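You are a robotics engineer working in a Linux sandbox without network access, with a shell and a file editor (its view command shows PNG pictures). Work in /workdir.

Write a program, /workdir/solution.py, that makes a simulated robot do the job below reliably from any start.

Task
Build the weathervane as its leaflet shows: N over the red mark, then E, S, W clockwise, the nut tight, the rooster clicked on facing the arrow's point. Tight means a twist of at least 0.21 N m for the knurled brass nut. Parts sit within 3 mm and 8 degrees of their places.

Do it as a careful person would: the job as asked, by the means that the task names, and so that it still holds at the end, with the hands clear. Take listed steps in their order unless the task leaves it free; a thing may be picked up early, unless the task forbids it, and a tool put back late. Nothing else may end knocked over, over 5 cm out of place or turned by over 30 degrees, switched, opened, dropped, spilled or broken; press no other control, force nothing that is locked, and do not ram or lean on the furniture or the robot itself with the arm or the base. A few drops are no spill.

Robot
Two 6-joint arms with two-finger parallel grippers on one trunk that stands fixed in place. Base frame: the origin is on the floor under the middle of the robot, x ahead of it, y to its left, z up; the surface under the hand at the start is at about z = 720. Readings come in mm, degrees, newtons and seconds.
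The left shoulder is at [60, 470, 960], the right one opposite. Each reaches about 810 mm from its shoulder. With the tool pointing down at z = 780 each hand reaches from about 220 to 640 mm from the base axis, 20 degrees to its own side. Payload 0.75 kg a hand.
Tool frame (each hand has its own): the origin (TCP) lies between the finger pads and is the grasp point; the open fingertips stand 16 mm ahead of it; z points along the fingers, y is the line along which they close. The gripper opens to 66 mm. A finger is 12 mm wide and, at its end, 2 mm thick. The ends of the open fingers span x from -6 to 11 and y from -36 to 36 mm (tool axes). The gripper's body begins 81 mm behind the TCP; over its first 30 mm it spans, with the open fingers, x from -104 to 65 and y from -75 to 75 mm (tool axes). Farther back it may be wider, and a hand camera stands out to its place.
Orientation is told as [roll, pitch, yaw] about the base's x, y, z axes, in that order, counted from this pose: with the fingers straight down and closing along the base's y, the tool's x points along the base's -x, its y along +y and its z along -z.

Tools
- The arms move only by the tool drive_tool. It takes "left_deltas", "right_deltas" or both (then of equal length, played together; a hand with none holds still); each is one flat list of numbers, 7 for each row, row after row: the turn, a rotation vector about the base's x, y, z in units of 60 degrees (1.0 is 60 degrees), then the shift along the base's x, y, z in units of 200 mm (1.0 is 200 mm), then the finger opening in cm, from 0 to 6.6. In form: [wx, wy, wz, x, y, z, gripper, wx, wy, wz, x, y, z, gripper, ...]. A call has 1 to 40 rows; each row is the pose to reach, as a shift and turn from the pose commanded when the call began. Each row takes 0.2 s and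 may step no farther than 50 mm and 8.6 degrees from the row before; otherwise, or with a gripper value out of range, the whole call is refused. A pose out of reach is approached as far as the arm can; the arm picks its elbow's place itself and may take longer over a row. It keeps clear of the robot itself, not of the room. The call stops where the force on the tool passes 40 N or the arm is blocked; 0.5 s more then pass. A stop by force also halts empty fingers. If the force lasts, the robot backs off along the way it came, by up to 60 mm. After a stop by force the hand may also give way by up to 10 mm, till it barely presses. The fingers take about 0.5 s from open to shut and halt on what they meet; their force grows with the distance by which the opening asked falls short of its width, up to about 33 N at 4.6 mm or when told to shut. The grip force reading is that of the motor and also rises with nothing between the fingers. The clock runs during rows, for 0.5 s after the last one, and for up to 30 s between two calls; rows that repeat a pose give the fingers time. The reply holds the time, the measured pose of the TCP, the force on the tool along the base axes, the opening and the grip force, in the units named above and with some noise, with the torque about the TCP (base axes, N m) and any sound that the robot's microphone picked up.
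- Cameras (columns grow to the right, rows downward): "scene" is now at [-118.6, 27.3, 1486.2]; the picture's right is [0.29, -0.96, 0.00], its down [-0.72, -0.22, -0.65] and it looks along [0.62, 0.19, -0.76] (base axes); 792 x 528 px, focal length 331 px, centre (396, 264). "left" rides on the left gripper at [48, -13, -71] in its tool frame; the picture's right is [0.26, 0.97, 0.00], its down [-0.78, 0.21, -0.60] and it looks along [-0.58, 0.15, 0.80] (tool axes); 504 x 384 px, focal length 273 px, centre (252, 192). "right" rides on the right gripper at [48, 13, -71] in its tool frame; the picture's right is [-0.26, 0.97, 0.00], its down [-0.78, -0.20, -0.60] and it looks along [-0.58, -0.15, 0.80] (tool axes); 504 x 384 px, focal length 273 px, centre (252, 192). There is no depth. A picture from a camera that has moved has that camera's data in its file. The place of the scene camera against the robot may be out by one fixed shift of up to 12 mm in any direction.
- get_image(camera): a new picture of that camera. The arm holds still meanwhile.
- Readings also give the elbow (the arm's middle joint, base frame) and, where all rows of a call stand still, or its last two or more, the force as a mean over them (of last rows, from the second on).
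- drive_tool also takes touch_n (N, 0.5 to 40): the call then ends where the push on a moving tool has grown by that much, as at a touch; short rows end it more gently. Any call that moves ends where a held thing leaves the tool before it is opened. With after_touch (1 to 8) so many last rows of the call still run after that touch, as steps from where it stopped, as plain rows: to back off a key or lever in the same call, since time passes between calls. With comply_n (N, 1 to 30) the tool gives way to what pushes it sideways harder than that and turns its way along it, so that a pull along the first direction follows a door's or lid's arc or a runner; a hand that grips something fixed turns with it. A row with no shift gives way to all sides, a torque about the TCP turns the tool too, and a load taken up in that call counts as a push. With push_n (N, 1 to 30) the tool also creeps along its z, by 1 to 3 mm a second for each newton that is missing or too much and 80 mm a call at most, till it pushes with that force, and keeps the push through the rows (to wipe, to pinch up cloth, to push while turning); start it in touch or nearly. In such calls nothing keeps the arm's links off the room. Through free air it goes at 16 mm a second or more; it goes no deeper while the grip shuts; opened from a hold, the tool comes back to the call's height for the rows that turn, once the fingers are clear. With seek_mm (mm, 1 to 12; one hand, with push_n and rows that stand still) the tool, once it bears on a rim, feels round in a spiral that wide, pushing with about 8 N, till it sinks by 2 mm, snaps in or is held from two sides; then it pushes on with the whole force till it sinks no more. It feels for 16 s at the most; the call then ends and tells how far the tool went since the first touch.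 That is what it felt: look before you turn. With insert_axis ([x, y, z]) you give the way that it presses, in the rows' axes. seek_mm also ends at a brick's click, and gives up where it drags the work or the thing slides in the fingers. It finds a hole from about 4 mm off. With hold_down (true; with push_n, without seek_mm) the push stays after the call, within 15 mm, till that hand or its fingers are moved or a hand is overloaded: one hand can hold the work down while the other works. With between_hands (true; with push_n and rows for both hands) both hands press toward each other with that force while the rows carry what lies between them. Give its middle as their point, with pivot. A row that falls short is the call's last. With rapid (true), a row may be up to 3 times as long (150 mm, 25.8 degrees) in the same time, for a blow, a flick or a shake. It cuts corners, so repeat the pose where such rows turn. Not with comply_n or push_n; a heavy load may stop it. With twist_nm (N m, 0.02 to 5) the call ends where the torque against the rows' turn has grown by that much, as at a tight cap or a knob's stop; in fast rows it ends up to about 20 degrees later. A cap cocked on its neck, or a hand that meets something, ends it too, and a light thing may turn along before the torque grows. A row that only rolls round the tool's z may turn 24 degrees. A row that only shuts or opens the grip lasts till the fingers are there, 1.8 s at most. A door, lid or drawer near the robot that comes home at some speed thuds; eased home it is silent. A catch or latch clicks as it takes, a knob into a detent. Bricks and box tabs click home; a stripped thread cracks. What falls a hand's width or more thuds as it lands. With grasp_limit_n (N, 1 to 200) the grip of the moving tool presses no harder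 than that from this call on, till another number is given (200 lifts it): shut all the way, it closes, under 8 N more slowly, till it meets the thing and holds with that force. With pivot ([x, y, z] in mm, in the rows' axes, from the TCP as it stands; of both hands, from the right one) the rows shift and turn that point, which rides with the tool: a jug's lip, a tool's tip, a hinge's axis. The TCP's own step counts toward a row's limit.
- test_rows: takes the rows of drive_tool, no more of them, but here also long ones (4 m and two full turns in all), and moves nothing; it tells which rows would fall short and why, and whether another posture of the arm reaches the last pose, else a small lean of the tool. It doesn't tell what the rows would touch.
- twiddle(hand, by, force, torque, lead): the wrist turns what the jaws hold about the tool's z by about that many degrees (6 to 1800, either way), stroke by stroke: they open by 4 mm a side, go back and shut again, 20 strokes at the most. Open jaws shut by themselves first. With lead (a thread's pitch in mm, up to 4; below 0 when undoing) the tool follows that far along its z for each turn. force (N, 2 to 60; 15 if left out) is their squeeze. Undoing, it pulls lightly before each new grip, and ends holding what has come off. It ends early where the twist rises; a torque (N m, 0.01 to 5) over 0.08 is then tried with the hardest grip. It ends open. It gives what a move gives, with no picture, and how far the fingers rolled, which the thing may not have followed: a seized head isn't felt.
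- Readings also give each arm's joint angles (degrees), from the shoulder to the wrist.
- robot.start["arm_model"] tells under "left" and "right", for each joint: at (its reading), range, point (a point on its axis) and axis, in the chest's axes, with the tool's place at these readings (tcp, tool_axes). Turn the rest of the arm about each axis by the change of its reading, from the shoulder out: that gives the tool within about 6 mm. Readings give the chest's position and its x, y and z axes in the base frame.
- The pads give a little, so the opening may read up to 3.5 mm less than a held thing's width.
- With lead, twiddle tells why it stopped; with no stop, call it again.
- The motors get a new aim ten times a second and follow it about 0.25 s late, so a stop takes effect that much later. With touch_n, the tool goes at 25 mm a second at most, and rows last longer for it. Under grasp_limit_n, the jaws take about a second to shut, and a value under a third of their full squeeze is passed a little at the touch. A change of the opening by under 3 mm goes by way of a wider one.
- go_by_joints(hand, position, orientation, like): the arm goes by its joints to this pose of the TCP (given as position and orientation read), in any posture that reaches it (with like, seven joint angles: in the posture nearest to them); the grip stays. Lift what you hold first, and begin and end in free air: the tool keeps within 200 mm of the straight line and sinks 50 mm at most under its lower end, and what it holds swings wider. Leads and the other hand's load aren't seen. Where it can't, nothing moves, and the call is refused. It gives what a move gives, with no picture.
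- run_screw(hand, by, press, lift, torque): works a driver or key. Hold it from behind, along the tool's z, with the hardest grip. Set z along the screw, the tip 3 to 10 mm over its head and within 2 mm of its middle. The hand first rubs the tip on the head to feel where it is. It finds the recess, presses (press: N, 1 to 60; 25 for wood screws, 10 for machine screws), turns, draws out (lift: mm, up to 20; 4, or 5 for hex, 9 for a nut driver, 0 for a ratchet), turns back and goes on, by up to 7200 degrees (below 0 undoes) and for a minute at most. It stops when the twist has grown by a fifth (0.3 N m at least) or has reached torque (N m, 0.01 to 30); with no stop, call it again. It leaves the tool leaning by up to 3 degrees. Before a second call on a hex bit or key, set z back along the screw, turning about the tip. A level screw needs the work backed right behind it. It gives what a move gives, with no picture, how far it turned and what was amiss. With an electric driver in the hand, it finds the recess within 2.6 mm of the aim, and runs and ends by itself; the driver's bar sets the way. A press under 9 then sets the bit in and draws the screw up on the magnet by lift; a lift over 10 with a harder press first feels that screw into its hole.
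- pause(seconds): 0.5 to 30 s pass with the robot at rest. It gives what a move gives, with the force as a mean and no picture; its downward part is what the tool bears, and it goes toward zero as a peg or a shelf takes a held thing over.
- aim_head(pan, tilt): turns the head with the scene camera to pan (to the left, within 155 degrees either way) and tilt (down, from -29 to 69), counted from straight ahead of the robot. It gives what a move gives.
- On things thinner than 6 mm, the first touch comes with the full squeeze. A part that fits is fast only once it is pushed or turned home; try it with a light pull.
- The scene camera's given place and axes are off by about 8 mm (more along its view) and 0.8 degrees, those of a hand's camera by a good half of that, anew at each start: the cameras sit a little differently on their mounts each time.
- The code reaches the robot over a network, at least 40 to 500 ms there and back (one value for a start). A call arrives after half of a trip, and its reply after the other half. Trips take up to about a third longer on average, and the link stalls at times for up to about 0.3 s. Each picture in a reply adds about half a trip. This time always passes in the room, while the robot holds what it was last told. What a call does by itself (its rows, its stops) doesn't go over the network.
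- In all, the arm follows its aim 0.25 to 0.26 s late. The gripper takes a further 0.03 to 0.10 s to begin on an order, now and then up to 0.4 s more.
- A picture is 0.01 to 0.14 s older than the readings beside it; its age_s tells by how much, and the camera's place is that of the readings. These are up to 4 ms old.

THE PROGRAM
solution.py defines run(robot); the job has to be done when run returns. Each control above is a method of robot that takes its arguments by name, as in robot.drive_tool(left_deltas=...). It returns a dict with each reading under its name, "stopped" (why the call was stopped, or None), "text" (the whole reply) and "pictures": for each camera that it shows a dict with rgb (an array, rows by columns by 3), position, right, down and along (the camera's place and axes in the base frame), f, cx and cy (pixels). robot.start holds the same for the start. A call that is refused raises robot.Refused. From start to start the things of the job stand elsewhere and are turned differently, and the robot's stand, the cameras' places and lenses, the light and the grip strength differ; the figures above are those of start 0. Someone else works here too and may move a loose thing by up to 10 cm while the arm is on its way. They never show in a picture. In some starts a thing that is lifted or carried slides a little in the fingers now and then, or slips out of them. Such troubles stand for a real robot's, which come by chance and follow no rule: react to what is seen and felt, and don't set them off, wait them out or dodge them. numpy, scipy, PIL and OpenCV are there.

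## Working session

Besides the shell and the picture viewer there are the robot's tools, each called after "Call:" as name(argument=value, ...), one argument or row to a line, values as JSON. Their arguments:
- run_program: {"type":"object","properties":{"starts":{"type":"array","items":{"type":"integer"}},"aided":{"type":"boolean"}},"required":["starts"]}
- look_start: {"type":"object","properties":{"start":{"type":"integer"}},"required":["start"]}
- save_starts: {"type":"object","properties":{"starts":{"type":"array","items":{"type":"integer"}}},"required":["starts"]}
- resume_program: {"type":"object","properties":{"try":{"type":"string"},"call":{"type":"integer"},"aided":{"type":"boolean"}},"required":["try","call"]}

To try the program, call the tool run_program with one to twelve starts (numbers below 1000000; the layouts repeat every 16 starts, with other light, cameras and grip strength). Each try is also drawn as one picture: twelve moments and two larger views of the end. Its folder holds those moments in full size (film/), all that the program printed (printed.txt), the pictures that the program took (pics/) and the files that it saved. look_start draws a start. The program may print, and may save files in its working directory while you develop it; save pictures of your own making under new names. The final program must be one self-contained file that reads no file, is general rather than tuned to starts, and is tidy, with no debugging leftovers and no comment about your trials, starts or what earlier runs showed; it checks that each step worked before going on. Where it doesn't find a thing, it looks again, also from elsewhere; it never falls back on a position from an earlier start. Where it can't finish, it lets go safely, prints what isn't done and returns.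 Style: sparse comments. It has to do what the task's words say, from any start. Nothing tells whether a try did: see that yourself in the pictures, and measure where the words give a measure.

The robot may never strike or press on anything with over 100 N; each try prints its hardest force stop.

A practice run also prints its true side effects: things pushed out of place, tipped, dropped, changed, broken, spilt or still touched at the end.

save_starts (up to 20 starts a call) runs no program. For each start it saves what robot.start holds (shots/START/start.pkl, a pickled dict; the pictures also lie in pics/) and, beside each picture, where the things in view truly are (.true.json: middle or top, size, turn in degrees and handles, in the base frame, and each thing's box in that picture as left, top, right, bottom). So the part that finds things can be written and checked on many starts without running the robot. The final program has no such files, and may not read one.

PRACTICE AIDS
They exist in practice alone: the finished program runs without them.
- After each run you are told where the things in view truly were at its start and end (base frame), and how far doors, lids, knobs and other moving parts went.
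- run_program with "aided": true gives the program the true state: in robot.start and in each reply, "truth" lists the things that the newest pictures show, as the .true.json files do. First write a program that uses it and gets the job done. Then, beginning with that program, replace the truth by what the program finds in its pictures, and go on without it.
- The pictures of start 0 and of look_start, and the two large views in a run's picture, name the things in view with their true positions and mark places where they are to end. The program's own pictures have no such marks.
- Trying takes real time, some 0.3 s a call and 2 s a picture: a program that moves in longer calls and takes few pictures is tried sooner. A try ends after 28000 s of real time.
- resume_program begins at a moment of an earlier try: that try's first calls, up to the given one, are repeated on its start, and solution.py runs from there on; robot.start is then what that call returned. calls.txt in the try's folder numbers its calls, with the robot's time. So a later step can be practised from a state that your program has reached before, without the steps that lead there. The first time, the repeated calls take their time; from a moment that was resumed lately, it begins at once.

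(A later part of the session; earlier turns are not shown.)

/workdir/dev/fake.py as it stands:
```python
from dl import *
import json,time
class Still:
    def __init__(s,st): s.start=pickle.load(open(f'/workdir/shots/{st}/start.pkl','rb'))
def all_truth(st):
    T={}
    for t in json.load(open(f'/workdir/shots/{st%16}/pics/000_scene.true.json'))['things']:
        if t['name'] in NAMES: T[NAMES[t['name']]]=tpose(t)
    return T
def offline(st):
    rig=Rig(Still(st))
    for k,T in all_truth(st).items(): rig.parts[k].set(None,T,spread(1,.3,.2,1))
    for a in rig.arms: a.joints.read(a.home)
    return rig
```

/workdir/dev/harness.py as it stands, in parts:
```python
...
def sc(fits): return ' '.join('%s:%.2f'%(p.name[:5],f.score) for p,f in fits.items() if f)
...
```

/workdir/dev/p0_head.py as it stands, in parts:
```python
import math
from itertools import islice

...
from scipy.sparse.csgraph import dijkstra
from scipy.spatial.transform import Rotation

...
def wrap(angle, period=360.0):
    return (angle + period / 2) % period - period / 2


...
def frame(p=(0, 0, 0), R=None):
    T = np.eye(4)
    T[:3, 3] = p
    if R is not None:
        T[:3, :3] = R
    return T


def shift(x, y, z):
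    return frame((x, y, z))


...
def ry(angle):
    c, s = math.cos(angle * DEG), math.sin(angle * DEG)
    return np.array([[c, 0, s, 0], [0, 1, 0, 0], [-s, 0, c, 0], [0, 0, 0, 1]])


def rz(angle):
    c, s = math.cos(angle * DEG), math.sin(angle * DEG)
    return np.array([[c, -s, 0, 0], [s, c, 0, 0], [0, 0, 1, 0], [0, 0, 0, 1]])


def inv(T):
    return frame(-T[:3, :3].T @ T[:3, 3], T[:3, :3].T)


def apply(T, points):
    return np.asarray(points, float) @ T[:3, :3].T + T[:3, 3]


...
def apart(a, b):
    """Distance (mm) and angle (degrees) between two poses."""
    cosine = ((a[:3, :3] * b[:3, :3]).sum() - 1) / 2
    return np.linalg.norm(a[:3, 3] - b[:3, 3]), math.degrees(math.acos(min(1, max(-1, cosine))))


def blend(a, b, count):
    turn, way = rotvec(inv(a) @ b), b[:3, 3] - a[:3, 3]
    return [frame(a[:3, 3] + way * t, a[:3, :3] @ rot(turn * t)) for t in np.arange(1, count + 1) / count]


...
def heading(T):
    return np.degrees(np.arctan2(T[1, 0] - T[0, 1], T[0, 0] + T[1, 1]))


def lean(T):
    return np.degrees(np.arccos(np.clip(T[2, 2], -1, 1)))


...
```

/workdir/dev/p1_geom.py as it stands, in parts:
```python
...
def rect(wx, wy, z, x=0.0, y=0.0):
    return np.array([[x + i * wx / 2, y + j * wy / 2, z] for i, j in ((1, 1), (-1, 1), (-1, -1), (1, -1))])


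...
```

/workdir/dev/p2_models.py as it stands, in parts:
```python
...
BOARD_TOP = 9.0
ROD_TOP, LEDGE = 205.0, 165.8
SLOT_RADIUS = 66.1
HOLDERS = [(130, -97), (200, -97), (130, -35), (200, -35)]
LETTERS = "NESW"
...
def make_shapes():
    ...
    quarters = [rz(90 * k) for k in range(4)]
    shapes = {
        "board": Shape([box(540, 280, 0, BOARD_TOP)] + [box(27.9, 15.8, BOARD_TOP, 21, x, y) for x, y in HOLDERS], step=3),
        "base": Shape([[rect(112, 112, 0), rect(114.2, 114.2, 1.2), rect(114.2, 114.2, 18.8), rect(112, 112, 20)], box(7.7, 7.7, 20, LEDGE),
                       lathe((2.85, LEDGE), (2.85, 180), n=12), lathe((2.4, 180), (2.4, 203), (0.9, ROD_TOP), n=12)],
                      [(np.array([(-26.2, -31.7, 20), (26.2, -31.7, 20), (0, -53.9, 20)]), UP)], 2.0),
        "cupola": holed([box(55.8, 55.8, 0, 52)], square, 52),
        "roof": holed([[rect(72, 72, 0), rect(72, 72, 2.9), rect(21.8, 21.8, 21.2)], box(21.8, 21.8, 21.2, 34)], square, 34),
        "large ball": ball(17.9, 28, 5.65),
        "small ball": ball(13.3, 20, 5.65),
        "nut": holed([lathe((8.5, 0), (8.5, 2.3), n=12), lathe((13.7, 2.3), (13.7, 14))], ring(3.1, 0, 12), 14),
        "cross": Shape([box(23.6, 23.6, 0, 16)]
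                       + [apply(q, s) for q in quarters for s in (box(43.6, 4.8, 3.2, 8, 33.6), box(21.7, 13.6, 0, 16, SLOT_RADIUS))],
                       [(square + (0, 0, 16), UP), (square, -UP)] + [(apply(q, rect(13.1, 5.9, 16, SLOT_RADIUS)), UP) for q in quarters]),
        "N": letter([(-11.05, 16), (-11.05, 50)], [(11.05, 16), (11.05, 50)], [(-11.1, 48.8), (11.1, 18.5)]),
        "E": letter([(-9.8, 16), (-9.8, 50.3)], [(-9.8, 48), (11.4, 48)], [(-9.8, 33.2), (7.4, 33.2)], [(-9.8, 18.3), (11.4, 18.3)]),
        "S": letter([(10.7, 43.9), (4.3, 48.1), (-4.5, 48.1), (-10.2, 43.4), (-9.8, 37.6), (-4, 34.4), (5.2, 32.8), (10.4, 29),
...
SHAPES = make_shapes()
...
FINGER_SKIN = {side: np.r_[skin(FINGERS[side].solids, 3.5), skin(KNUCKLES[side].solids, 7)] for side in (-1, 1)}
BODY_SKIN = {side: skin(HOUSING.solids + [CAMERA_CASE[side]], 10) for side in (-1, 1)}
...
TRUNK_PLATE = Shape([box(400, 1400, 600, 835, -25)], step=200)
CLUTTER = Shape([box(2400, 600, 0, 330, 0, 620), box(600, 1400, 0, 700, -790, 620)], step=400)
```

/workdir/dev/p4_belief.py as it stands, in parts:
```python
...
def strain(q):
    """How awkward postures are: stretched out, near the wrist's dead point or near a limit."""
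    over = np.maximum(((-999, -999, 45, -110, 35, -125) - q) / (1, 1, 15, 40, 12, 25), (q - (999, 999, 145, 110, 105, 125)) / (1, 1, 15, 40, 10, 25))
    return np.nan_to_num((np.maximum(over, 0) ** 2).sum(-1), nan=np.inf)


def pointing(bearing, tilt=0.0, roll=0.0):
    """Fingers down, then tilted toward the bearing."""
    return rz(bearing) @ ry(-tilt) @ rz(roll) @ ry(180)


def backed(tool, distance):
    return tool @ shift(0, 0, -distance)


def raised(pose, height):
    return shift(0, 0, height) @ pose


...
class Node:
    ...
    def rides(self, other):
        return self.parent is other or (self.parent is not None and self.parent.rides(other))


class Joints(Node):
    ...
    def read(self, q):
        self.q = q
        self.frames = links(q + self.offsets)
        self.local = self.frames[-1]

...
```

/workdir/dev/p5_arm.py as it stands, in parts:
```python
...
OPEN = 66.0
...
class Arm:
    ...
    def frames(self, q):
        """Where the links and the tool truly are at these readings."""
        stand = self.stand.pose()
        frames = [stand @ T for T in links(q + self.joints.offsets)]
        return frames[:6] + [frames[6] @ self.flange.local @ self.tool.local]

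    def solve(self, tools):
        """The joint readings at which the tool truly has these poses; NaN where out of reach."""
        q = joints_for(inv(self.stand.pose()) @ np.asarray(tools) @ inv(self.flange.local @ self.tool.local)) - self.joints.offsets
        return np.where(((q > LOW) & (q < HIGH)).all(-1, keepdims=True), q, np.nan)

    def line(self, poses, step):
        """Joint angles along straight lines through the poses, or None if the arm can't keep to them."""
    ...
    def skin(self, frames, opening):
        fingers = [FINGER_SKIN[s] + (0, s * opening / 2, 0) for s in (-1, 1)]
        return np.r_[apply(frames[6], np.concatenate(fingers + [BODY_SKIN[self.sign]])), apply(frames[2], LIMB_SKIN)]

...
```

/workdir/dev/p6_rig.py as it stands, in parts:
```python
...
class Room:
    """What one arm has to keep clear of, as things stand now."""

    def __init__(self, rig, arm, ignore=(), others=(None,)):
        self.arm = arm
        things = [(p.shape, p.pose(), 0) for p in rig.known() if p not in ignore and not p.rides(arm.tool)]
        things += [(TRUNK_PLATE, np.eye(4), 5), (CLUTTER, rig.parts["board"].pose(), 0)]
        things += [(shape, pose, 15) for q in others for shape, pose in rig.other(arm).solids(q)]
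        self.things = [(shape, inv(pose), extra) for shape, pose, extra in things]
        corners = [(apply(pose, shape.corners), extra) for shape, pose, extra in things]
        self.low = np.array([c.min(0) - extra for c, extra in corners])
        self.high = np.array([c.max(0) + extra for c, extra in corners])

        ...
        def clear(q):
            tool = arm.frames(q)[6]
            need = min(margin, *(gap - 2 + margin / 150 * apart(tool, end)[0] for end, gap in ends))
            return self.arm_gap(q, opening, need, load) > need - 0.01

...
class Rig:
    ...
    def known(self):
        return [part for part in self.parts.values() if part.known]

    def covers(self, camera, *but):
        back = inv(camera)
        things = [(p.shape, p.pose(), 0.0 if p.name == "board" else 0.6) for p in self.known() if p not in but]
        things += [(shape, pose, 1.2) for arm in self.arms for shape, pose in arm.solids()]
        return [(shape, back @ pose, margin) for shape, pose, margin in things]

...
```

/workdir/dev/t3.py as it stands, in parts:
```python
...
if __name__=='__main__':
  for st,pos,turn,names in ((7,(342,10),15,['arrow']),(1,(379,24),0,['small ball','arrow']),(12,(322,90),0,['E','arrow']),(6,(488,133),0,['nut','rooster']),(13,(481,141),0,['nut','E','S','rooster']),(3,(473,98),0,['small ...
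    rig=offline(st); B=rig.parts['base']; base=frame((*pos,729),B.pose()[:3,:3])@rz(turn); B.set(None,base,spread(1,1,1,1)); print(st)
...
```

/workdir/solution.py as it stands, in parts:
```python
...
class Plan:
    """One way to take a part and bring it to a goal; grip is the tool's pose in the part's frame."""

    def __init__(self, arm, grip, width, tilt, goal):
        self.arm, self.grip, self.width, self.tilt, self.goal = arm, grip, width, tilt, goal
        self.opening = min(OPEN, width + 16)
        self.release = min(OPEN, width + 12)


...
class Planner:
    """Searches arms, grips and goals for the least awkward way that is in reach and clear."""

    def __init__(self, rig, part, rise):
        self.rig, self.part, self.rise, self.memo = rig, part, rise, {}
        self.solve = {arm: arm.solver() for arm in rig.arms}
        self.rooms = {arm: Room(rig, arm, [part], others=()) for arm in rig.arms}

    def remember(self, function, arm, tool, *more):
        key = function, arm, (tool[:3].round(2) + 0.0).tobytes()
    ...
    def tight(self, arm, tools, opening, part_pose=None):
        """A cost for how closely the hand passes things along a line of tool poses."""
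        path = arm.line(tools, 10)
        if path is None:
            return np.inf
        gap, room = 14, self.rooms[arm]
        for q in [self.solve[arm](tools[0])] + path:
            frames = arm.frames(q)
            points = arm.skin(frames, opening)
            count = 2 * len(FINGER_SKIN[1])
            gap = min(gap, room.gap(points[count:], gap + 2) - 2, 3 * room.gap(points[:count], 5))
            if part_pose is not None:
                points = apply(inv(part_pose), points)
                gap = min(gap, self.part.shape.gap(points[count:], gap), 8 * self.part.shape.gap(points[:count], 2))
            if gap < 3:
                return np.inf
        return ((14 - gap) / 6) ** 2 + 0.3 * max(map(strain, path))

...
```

```bash
cd /workdir/dev
python3 - <<'E'
s=open('p6_rig.py').read()
old=s[s.index("    def __init__(self, rig, arm, ignore"):s.index("        things += [(shape, pose, 15)")]
new='''    def __init__(self, rig, arm, scene=None, others=(None,)):
        self.arm = arm
        scene = scene or {p.name: p.pose() for p in rig.known() if not p.rides(arm.tool)}
        things = [(SHAPES[name], pose, 0) for name, pose in scene.items()]
        things += [(TRUNK_PLATE, np.eye(4), 5), (CLUTTER, scene["board"], 0)]
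'''
s=s.replace(old,new).replace("as things stand now.","as things stand now or in a scene (poses by name).")
s=s.replace('''    def covers(self, camera''','''    def scene(self):
        return {part.name: part.pose() for part in self.known()}

    def covers(self, camera''')
open('p6_rig.py','w').write(s)
E
cat > p7_plan.py <<'E'


# ---------------------------------------------------------------- choosing grips and places

PAD = np.array([2.5, 0.0, 9.0])
FLIP, ACROSS, QUARTERS, ROUND = (0, 180), (90, 270), (0, 90, 180, 270), tuple(range(0, 360, 15))
HOLDS = {
    # where the pads go (x, z), the part's width there, its turns against the hand, a cost
    "base": [(0, 47, 7.8, QUARTERS, 0)],
    "cupola": [(-12, 34, 56, QUARTERS, 0)],
    "roof": [(0, 30, 22, QUARTERS, 0)],
    "large ball": [(0, 16, 36, ROUND, 0)],
    "cross": [(0, 16.5, 24, QUARTERS, 0)],
    "small ball": [(0, 12, 27, ROUND, 0)],
    "nut": [(0, 11, 27.5, ROUND, 0)],
    "N": [(0, 37, 5, FLIP, 0), (0, 41, 27, ACROSS, 3)],
    "E": [(0, 37, 5, FLIP, 0), (0, 47, 24.4, ACROSS, 3)],
    "S": [(0, 37, 5, FLIP, 0), (0, 43, 26, ACROSS, 4)],
    "W": [(0, 37, 5, FLIP, 0), (0, 49, 37.4, ACROSS, 3)],
    "arrow": [(0, 13, 18, (0, 15, -15, 30, -30, 180, 165, 195, 150, 210), 0)],
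    "rooster": [(0, 48, 6.5, FLIP, 0)],
}
STACK = {"cupola": 20, "roof": 72, "large ball": 106, "cross": 134, "small ball": 150, "nut": 170}
NUT_LOOSE, ARROW_SEAT, ROOSTER_SEAT, PIN, TAB = 176.0, 184.0, 23.0, 11.0, 12.0
SLOTS = {name: rz(turn) @ shift(SLOT_RADIUS, 0, 16 - TAB) @ rz(facing)
         for name, turn, facing in zip(LETTERS, (-90, 180, 90, 0), (180, 180, 0, 0))}
ORDER = [*STACK, *LETTERS, "arrow", "rooster"]
BULK = {"base": [(57, 57, 0, 20), (4, 4, 0, 205)], "cupola": [(28, 28, 20, 72)], "roof": [(36, 36, 72, 85), (18, 18, 85, 106)],
        "large ball": [(17, 17, 106, 134)], "cross": [(77, 7, 134, 150)], "W": [(83, 3, 150, 188)]}
RELAY = 6.0


def places(name):
    """The poses, seen from the base, in which a part is where the leaflet shows it."""
    if name in LETTERS:
        return np.array([raised(SLOTS[name], STACK["cross"]) @ rz(turn) for turn in (FLIP if name == "W" else (0,))])
    if name in STACK:
        return np.array([raised(rz(turn), STACK[name]) for turn in HOLDS[name][0][3]])
    return np.array([shift(0, 0, ARROW_SEAT + ROOSTER_SEAT * (name == "rooster"))])


def gates(name):
    """The heights over its place at which a part meets something that it has to slip onto or into."""
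    if name in LETTERS or name == "rooster":
        return [PIN if name == "rooster" else TAB]
    height = places(name)[0, 2, 3]
    return [top - height for top in (ROD_TOP, LEDGE) if top > height]


def foreseen(scene, site, name):
    """The scene with the base on the site and everything mounted that comes before this part."""
    return {**scene, "base": site, **{done: site @ places(done)[0] for done in ORDER[:ORDER.index(name)]}}


def over_nut(base, height, turn=0.0):
    """The tool's pose that holds the nut from above with its bottom at this height."""
    return base @ raised(rz(turn), height + 11 + PAD[2]) @ ry(180)


class Plan:
    """One way to take a part and bring it to a goal; grip is the tool's pose in the part's frame."""

    def __init__(self, arm, grip, width, goal):
        self.arm, self.grip, self.width, self.goal = arm, grip, width, goal
        self.opening = min(OPEN, width + 16)
        self.release = min(OPEN, width + 12)


@cache
def grips_for(name):
    """All the tool poses in which the part can be held, with their widths and costs."""
    rows = []
    for x, z, width, turns, cost in HOLDS[name]:
        fingers = np.concatenate([FINGER_SKIN[s] + (0, s * (width / 2 + 0.8), 0) for s in (-1, 1)])
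        for turn, tilt in product(turns, range(-80, 81, 5)):
            grip = rz(turn) @ shift(x * np.sign(tilt), 0, z) @ pointing(0, tilt) @ shift(*-PAD)
            if SHAPES[name].gap(apply(grip, fingers), 1) > 0:
                rows.append((grip, width, cost + (tilt / 40) ** 2 + 0.3 * (tilt < 0)))
    return [np.array(column) for column in zip(*rows)]


def awkward(arm, tools, rise=30):
    return strain(arm.solve([tools, backed(tools, 45), raised(tools, rise)])).max(0)


class Planner:
    """Searches arms, grips and goals for the least awkward way that is in reach and clear."""

    def __init__(self, rig, name, scene, rise=30):
        self.arms, self.name, self.start, self.rise, self.memo = rig.arms, name, scene[name], rise, {}
        rest = {other: pose for other, pose in scene.items() if other != name}
        self.rooms = {arm: Room(rig, arm, rest, others=()) for arm in rig.arms}
        self.grips, self.widths, self.costs = grips_for(name)

    def tight(self, arm, tools, opening, part_pose=None):
        """A cost for how closely the hand passes things along a line of tool poses."""
        path = arm.line(tools, 16)
        if path is None:
            return np.inf
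        gap, room, count = 14, self.rooms[arm], 2 * len(FINGER_SKIN[1])
        for q in path:
            points = arm.skin(arm.frames(q), opening)
            gap = min(gap, room.gap(points[count:], gap + 2) - 2)
            gap = min(gap, 4 * room.gap(points[:count], 4)) if gap >= 3 else gap
            if part_pose is not None and gap >= 3:
                points, shape = apply(inv(part_pose), points), SHAPES[self.name]
                gap = min(gap, shape.gap(points[count:], gap), 8 * shape.gap(points[:count], 2))
            if gap < 3:
                return np.inf
        return ((14 - gap) / 6) ** 2 + 0.3 * strain(path).max()

    def end_cost(self, plan, taking):
        """A cost for coming to the part with open fingers and lifting it, or for lowering it and leaving."""
        pose, rise, opening = (self.start, 30, plan.opening) if taking else (plan.goal, self.rise, plan.release)
        arm, tool = plan.arm, pose @ plan.grip
        key = arm, opening, (tool[:3].round(2) + 0.0).tobytes()
        if key not in self.memo:
            cost = self.tight(arm, [tool, backed(tool, 45)], opening, pose)
            self.memo[key] = cost if cost == np.inf else cost + self.tight(arm, [tool, raised(tool, rise)], plan.width)
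        return self.memo[key]

    def best(self, goals, most=20.0):
        """The cheapest plan to any of the goals (poses of the part), or None."""
        costs = np.array([self.costs + awkward(arm, self.start @ self.grips) + awkward(arm, goals[:, None] @ self.grips, self.rise)
                          for arm in self.arms])
        stage = np.zeros(costs.shape, int)
        while costs.min() < most:
            a, g, k = np.unravel_index(costs.argmin(), costs.shape)
            plan = Plan(self.arms[a], self.grips[k], self.widths[k], goals[g])
            if stage[a, g, k] == 2:
                plan.cost = costs[a, g, k]
                return plan
            entries = (a, g, k) if stage[a, g, k] else (a, slice(None), k)
            costs[entries] += self.end_cost(plan, not stage[a, g, k]) - 0.3
            stage[entries] += 1
        return None


def mounting(rig, name, scene, most=20.0):
    return Planner(rig, name, scene, gates(name)[0] + 20).best(scene["base"] @ places(name), most)


def crowding(name, points):
    """A cost for a hand's points, seen from the base, coming near what is mounted before this part."""
    before = ORDER[:ORDER.index(name)] + ["base"]
    x, y, z = np.abs(points[..., 0]), np.abs(points[..., 1]), points[..., 2]
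    far, near = np.maximum(x, y), np.minimum(x, y)
    gap = np.min([np.maximum(np.maximum(far - a, near - b), np.maximum(low - z, z - high)).min(-1, initial=99)
                  for part in BULK if part in before for a, b, low, high in BULK[part]], 0)
    return np.where(gap < 4, np.inf, (np.maximum(16 - gap, 0) / 6) ** 2)


def outlook(rig, name, scene, sites):
    """For each site of the base, roughly what it would cost to mount the part from where it lies."""
    planner = Planner(rig, name, {other: pose for other, pose in scene.items() if other not in ["base"] + ORDER[:ORDER.index(name)]})
    seats, backs, least = places(name), np.linalg.inv(sites), np.full(len(sites), np.inf)
    seats = seats[::len(seats) // 6 or 1]
    for arm in rig.arms:
        hand = np.concatenate([BODY_SKIN[arm.sign][::3], *(FINGER_SKIN[s][::8] + (0, 12 * s, 0) for s in (-1, 1))])
        hand = np.r_[hand, hand - (0, 0, 45)]
        costs = planner.costs + awkward(arm, planner.start @ planner.grips)
        picks = np.argsort(costs)[:(costs < (14 if name in LETTERS else RELAY)).sum()]
        for k in picks[::len(picks) // 20 or 1]:
            grip = planner.grips[k]
            cost = costs[k] + planner.end_cost(Plan(arm, grip, planner.widths[k], None), True)
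            cost += crowding(name, apply(seats[0] @ grip, hand[:len(hand) // 2])) if name in LETTERS else 0
            if cost < np.inf:
                cost = cost + awkward(arm, sites[:, None] @ seats @ grip, gates(name)[0] + 20).min(1)
                better, points = cost < least, apply(planner.start @ grip, hand)
                points = points[points[:, 2] < sites[0, 2, 3] + ROD_TOP + 15]
                cost = cost[better] + crowding(name, points @ backs[better, :3, :3].swapaxes(1, 2) + backs[better, None, :3, 3])
                least[better] = np.minimum(least[better], cost)
    return least


def board_spots(board, xs, ys):
    return apply(board, [(x, y, BOARD_TOP) for x in xs for y in ys])


def holder_points(board):
    return apply(board, np.concatenate([rect(28, 16, 21, x, y) for x, y in HOLDERS]))


def slab_gap(start, site, points):
    """How near the base's slab comes to the points while it slides to the site."""
    return min(np.abs(apply(inv(pose), points)[:, :2]).max(1).min() for pose in blend(start, site, 8)) - 57


def in_the_way(scene, site, name):
    points, base = apply(scene[name], SHAPES[name].points[::6]), scene["base"]
    return site is not base and slab_gap(base, site, points) < min(15, slab_gap(base, base, points) - 1)


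def choose_sites(rig, scene):
    """Poses that the base can be slid to, those first from which the job is done most easily."""
    base, board = scene["base"], scene["board"]
    loose = [name for name in ORDER if name in scene]
    spots = np.array([frame(p, base[:3, :3]) for p in [base[:3, 3], *board_spots(board, range(-180, 181, 20), range(-80, 81, 20))]])
    reach = np.min([strain(arm.solve(over_nut(spots, NUT_LOOSE + 35, turn))) for arm in rig.arms for turn in QUARTERS], 0)
    sites, costs = [], []
    for k, turn in product(np.flatnonzero(reach < 1.5), range(-90, 91, 15)):
        site = spots[k] @ rz(turn) if k or turn else base
        edge = (np.abs(apply(inv(board) @ site, rect(114, 114, 0))[:, :2]) - (270, 140)).max()
        if site is base or (edge < 12 and slab_gap(base, site, holder_points(board)) > 15):
            near = [name for name in loose if apart(scene[name], blend(base, site, 2)[0])[0] < 110 + SHAPES[name].radius + apart(base, site)[0] / 2]
            moved = [name for name in near if in_the_way(scene, site, name)]
            if len(moved) < 3:
                sites.append((site, moved))
                costs.append(3 * reach[k] + apart(base, site)[0] / 100 + abs(turn) / 90 + 2 * (site is not base))
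    for name in loose if sites else ():
        direct = np.minimum(outlook(rig, name, scene, np.array([site for site, _ in sites])), 30 if name in LETTERS else RELAY + 2)
        costs += np.where([name in moved for _, moved in sites], RELAY + 2, direct)
    return [sites[k][0] for k in np.argsort(costs)]


def staging(rig, name, scene, site):
    """A plan that sets the part down on a spot from which it can be mounted on the site, or None."""
    shape, turns = SHAPES[name], HOLDS[name][0][3]
    others = [apply(pose, SHAPES[other].points[::5]) for other, pose in scene.items() if other not in (name, "board")]
    others += [holder_points(scene["board"])] + [apply(pose, SHAPES["base"].points[::12]) for pose in blend(scene["base"], site, 4)]
    tree = cKDTree(np.concatenate(others)[:, :2])
    yaws = (0,) if turns is ROUND else range(0, 90 if turns is QUARTERS else 360, 15 if turns is QUARTERS else 30)
    poses = np.array([frame(p) @ rz(yaw) for p in board_spots(scene["board"], range(-225, 226, 25), range(-100, 101, 25)) for yaw in yaws])
    outline = shape.points[::len(shape.points) // 40]
    gaps = tree.query(outline @ poses[:, :2, :3].swapaxes(1, 2) + poses[:, None, :2, 3])[0].min(1)
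    distances = np.linalg.norm(poses[:, :2, 3] - site[:2, 3], axis=1)
    fine = (gaps > 20) & (distances > 100)
    poses, costs = poses[fine], (np.maximum(50 - gaps, 0) / 20)[fine] ** 2 + (np.maximum(180 - distances, 0) / 35)[fine] ** 2
    grips, _, prices = (column[::5 if turns is ROUND else 2] for column in grips_for(name))
    first, second = [], []
    for arm in rig.arms:
        there = prices + awkward(arm, poses[:, None] @ grips)
        leaving = awkward(arm, scene[name] @ np.array([rz(turn) for turn in (turns if name in STACK else (0,))])[:, None] @ grips).min(0)
        first.append((there + leaving).min(1, initial=np.inf))
        second.append((there + awkward(arm, (site @ places(name))[:, None] @ grips, gates(name)[0] + 20).min(0)).min(1, initial=np.inf))
    costs += np.min(first, 0) + 1.5 * np.min(second, 0)
    planner = Planner(rig, name, scene)
    for _ in range(14 if len(poses) else 0):
        if costs.min() < np.inf:
            pose = poses[costs.argmin()]
            plan = planner.best(pose @ np.array([rz(turn) for turn in (turns if name in STACK else (0,))]), 12)
            if plan and mounting(rig, name, {**foreseen(scene, site, name), name: pose}, RELAY):
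                return plan
            costs += 4 * (np.linalg.norm(poses[:, :2, 3] - pose[:2, 3], axis=1) < 40) * (poses[:, :2, 0] @ pose[:2, 0] > 0.8)
    return None
E
sed -i 's/^from itertools import islice/from functools import cache\nfrom itertools import islice, product/; s/^from scipy.spatial.transform/from scipy.spatial import cKDTree\nfrom scipy.spatial.transform/' p0_head.py
cat > t1.py <<'E'
from fake import *
def ds(p): return '%s%d%s(%.1f)'%(p.arm.side[0].upper(),round(180-lean(p.grip)),'e' if p.width>20 and p.width in(27,24.4,26,37.4) else '',p.cost)
for st in eval(sys.argv[1]):
    rig=offline(st); sc=rig.scene(); out=[]; t0=time.time()
    S=choose_sites(rig,sc); t1=time.time()
    if len(S)==0: print(st,'no site'); continue
    site=S[0]; b=sc['board']
    out.append('site %s from %s %s d=%s'%((inv(b)@site)[:2,3].round(),(inv(b)@sc['base'])[:2,3].round(),round(wrap(heading(site)-heading(sc['base']))),[round(np.hypot(site[0,3]-60,site[1,3]-470*s)) for s in (1,-1)]))
    for name in ORDER:
        if name in sc and name not in list('NESW') and (in_the_way(sc,site,name) or not mounting(rig,name,foreseen(sc,site,name),RELAY+2)):
            p=staging(rig,name,sc,site); out.append('RELAY %s %s'%(name,p and (ds(p),(inv(b)@p.goal)[:2,3].round())))
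            if p: sc[name]=p.goal
    p=Planner(rig,'base',sc,10).best(site[None]); out.append('drag %s |'%(p and ds(p))); t2=time.time()
    for name in ORDER:
        if name not in sc: out.append(name+' unknown'); continue
        p=mounting(rig,name,foreseen(sc,site,name))
        out.append('%s %s'%(name[:3],ds(p) if p else 'NONE'))
    print(st,'%.0f+%.0f+%.0fs'%(t1-t0,t2-t1,time.time()-t2),' '.join(out),flush=True)
E
export OMP_NUM_THREADS=1 OPENBLAS_NUM_THREADS=1; (python3 t1.py "range(8)" > /tmp/a.txt 2>&1 & python3 t1.py "range(8,16)" > /tmp/b.txt 2>&1; wait); cat /tmp/a.txt /tmp/b.txt
```

```text
0 26+10+9s site [  0. -80.] from [ 0. 70.] -75 d=[539, 556] RELAY nut ('L10(-0.1)', array([-225.,   25.])) drag L50(5.0) | cup L50(4.2) roo L35(0.2) lar L25(0.0) cro L0(-0.4) sma R10e(-0.2) nut L0(-0.6) N R20(0.3) E R20(-0.3) S R5(-0.6) W R0(-0.2) arr R15(1.0) roo R15(-0.5)
1 22+11+10s site [-20. -20.] from [ 0. 70.] -75 d=[554, 604] RELAY small ball ('L15e(-0.5)', array([-225.,    0.])) RELAY arrow ('R25(-0.2)', array([225., 100.])) drag L55(2.8) | cup L50(3.1) roo L35(0.2) lar R20(1.2) cro L5(0.6) sma L5e(-0.6) nut R25(0.2) N L20(0.2) E R35(0.5) S R5(-0.5) W R10(-0.1) arr R20(-0.3) roo R30(-0.0)
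2 25+5+4s site [-60. -80.] from [ 1. 70.] 15 d=[441, 621] RELAY cross ('L45(3.0)', array([-225.,  -50.])) drag L50(4.7) | cup L45(1.8) roo L35(2.1) lar R25(0.0) cro L45(3.7) sma L5e(-0.3) nut L5(-0.1) N R5(-0.6) E R25e(2.8) S L35(4.0) W L15(-0.4) arr L25(1.7) roo L25(-0.2)
3 23+5+5s site [-20. -80.] from [-2. 68.] 0 d=[486, 613] RELAY cupola ('L0(-0.6)', array([-125.,  100.])) RELAY large ball ('R15(-0.4)', array([200., 100.])) drag None | cup L50(1.3) roo L35(0.2) lar R25(0.0) cro L0(-0.4) sma L35e(3.3) nut R25(0.4) N L10(1.0) E R40(1.0) S L25(0.7) W R15(-0.5) arr R20(0.4) roo R30(-0.0)
4 27+12+11s site [-60.  40.] from [ 4. 58.] -15 d=[500, 755] RELAY arrow None drag L50(1.8) | cup L45(1.8) roo L35(0.3) lar L25(0.0) cro L0(-0.4) sma L0e(-0.6) nut L0(-0.6) N L0(-0.6) E L20(0.0) S L15(-0.5) W L5(-0.6) arr NONE roo L30(-0.0)
5 24+11+11s site [-20. -20.] from [ 1. 70.] -75 d=[549, 607] RELAY arrow ('R25(-0.2)', array([225., 100.])) drag L55(3.1) | cup L50(1.0) roo L35(0.2) lar L25(0.0) cro L0(-0.0) sma L15e(-0.5) nut R25(0.3) N L15(0.5) E R35(0.6) S R10(-0.4) W R10(-0.1) arr R20(-0.3) roo R30(0.0)
6 30+14+9s site [-20.  80.] from [-1. 70.] 0 d=[540, 761] RELAY arrow None RELAY rooster ('R25(-0.2)', array([  25., -100.])) drag L50(2.4) | cup L50(1.1) roo L35(0.2) lar L0(4.0) cro L0(-0.3) sma L5e(-0.0) nut L5(4.7) N L0(-0.6) E L20(-0.3) S L15(-0.5) W L15(-0.5) arr NONE roo L10(-0.5)
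7 24+9+9s site [  0. -80.] from [ 0. 70.] -75 d=[539, 556] drag L50(5.0) | cup L50(3.3) roo L35(0.2) lar L25(0.0) cro L0(-0.4) sma R10e(-0.2) nut R5(-0.6) N R20(0.3) E R20(-0.3) S R5(-0.6) W R0(-0.2) arr R10(2.5) roo R15(-0.5)
8 28+8+7s site [ -0. -60.] from [-1. 70.] -75 d=[545, 560] RELAY nut ('R0(-0.6)', array([225., 100.])) RELAY arrow None drag L55(4.9) | cup L45(2.5) roo L35(0.2) lar L25(0.0) cro L0(-0.2) sma R5e(1.4) nut R10(-0.3) N R20(0.4) E R20(-0.2) S R0(-0.6) W R20(0.6) arr NONE roo R15(-0.4)
9 23+5+5s site [-40.  20.] from [ 0. 70.] -30 d=[508, 796] RELAY arrow None RELAY rooster ('R30(-0.0)', array([150.,  25.])) drag L50(4.5) | cup L45(1.8) roo L35(0.2) lar L25(0.0) cro L0(-0.4) sma L0e(-0.6) nut L20(0.2) N L0(-0.6) E L20(-0.3) S L10(-0.5) W L5(-0.6) arr NONE roo L20(2.3)
10 24+6+5s site [-100.  -80.] from [-10.  35.] -75 d=[438, 626] RELAY cross ('L0(0.2)', array([-225.,    0.])) RELAY arrow None RELAY rooster ('L30(1.2)', array([100.,   0.])) drag L50(11.5) | cup L50(3.4) roo L35(1.1) lar R25(2.8) cro L0(0.1) sma L15e(-0.3) nut L0(-0.6) N R5(-0.6) E R25e(2.9) S R35(4.6) W R20e(2.7) arr NONE roo L15(1.8)
11 20+6+6s site [  0. -60.] from [ 0. 70.] 30 d=[558, 549] RELAY nut ('L10(-0.0)', array([-225.,    0.])) drag L50(1.9) | cup L50(4.0) roo L35(1.9) lar L25(0.0) cro L5(0.6) sma L10e(-0.5) nut L5(-0.6) N R10(-0.1) E R15(-0.4) S R15(1.3) W R15(-0.1) arr R25(1.0) roo R20(-0.3)
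12 28+11+10s site [-20. -80.] from [-1. 70.] 0 d=[468, 615] RELAY small ball ('L10e(-0.2)', array([-225.,   50.])) drag L50(4.5) | cup L50(2.5) roo L35(1.4) lar L25(0.0) cro L45(2.9) sma L10e(-0.2) nut R20(-0.1) N L10(2.3) E R25e(3.1) S L30(2.2) W L10(0.6) arr L25(-0.2) roo L20(-0.3)
13 26+23+5s site [-100.  -60.] from [ 1. 70.] 45 d=[435, 644] RELAY cupola None RELAY cross None RELAY arrow None RELAY rooster None drag L50(6.3) | cup NONE roo L30(1.5) lar R30(-0.0) cro NONE sma L0e(-0.3) nut L10(-0.2) N R10(-0.5) E R20e(2.7) S R40(8.6) W L25(-0.0) arr NONE roo NONE
14 30+8+4s site [-100.  -80.] from [ 9. -2.] 75 d=[438, 626] RELAY cross ('L0(0.2)', array([-225.,   25.])) RELAY small ball None RELAY arrow ('L40(0.8)', array([ 50., 100.])) RELAY rooster ('L30(7.7)', array([125.,  25.])) drag R55(9.4) | cup L50(3.4) roo L35(0.7) lar R25(0.0) cro L0(0.1) sma NONE nut L10(-0.2) N R10(-0.5) E R35e(6.4) S R35(4.0) W L25(-0.0) arr L5(-0.6) roo R50(1.2)
15 31+9+7s site [-40.  60.] from [-1. 70.] -30 d=[444, 754] RELAY small ball ('R20e(3.0)', array([  50., -100.])) drag L50(2.4) | cup L45(2.9) roo L35(2.3) lar L25(0.0) cro L35(4.4) sma L0e(-0.6) nut L5(-0.3) N L15(-0.5) E NONE S L30(0.9) W L10(-0.5) arr L25(2.1) roo L20(-0.3)
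```

```bash
cd /workdir; ls -la . dev | head -100; wc -l dev/*.py
```

```text
.:
total 92
drwxr-xr-x  7 agent agent  4096 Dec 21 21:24 .
drwxr-xr-x 22 root  root   4096 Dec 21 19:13 ..
drwxr-xr-x  2 agent agent  4096 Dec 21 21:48 dev
drwxr-xr-x  2 agent agent  4096 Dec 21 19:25 pics
drwxr-xr-x 22 agent agent  4096 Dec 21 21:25 runs
drwxr-xr-x 18 agent agent  4096 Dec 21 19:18 shots
-rw-r--r--  1 agent agent 62997 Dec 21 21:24 solution.py
drwxr-xr-x  3 agent agent  4096 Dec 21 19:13 start0

dev:
total 376
drwxr-xr-x 2 agent agent  4096 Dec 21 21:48 .
drwxr-xr-x 7 agent agent  4096 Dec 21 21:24 ..
-rw-r--r-- 1 agent agent   483 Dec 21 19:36 a1.py
-rw-r--r-- 1 agent agent  1427 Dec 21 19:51 a2.py
-rw-r--r-- 1 agent agent  2829 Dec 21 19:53 a3.py
-rw-r--r-- 1 agent agent  1959 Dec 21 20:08 a4.py
-rw-r--r-- 1 agent agent   219 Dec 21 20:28 a5.py
-rw-r--r-- 1 agent agent  2692 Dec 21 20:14 a6.py
-rw-r--r-- 1 agent agent  4770 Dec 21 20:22 a7.py
-rw-r--r-- 1 agent agent  2226 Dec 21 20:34 a8.py
-rw-r--r-- 1 agent agent  3040 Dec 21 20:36 a9.py
-rw-r--r-- 1 agent agent 97526 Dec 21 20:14 arm.pkl
-rw-r--r-- 1 agent agent  3124 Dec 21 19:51 ba.py
-rw-r--r-- 1 agent agent 41483 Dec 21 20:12 ba1.pkl
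-rw-r--r-- 1 agent agent 11845 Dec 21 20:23 ba2.pkl
-rw-r--r-- 1 agent agent  2342 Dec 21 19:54 dims.py
-rw-r--r-- 1 agent agent  2690 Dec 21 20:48 dl.py
-rw-r--r-- 1 agent agent  2855 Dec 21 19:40 e1.py
-rw-r--r-- 1 agent agent  1544 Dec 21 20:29 e2.py
-rw-r--r-- 1 agent agent  3122 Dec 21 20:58 e3.py
-rw-r--r-- 1 agent agent  6498 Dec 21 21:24 e4.py
-rw-r--r-- 1 agent agent   510 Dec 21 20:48 fake.py
-rw-r--r-- 1 agent agent  3337 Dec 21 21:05 harness.py
-rw-r--r-- 1 agent agent  1383 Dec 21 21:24 m.py
-rwxr-xr-x 1 agent agent   130 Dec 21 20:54 mk.sh
-rw-r--r-- 1 agent agent   904 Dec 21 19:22 mont.py
-rw-r--r-- 1 agent agent  5445 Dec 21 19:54 mounts.pkl
-rw-r--r-- 1 agent agent   393 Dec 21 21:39 off.py
-rw-r--r-- 1 agent agent  2478 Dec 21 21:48 p0_head.py
-rw-r--r-- 1 agent agent  6972 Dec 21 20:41 p1_geom.py
-rw-r--r-- 1 agent agent  5658 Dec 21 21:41 p2_models.py
-rw-r--r-- 1 agent agent  8978 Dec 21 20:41 p3_vision.py
-rw-r--r-- 1 agent agent  6786 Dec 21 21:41 p4_belief.py
-rw-r--r-- 1 agent agent  8869 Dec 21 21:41 p5_arm.py
-rw-r--r-- 1 agent agent  9165 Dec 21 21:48 p6_rig.py
-rw-r--r-- 1 agent agent 13501 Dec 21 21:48 p7_plan.py
-rw-r--r-- 1 agent agent  1161 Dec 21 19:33 plot.py
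-rw-r--r-- 1 agent agent   685 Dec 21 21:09 show.py
-rw-r--r-- 1 agent agent  1298 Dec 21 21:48 t1.py
-rw-r--r-- 1 agent agent   736 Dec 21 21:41 t2.py
-rw-r--r-- 1 agent agent  2462 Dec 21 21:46 t3.py
-rw-r--r-- 1 agent agent  4921 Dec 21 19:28 xlib.py
     7 dev/a1.py
    17 dev/a2.py
    44 dev/a3.py
    28 dev/a4.py
     4 dev/a5.py
    43 dev/a6.py
    53 dev/a7.py
    29 dev/a8.py
    48 dev/a9.py
    50 dev/ba.py
    28 dev/dims.py
    34 dev/dl.py
    50 dev/e1.py
    24 dev/e2.py
    46 dev/e3.py
   101 dev/e4.py
    14 dev/fake.py
    49 dev/harness.py
    22 dev/m.py
    16 dev/mont.py
     9 dev/off.py
   104 dev/p0_head.py
   139 dev/p1_geom.py
    89 dev/p2_models.py
   172 dev/p3_vision.py
   173 dev/p4_belief.py
   175 dev/p5_arm.py
   194 dev/p6_rig.py
   245 dev/p7_plan.py
    18 dev/plot.py
    11 dev/show.py
    18 dev/t1.py
     9 dev/t2.py
    33 dev/t3.py
    86 dev/xlib.py
  2182 total
```

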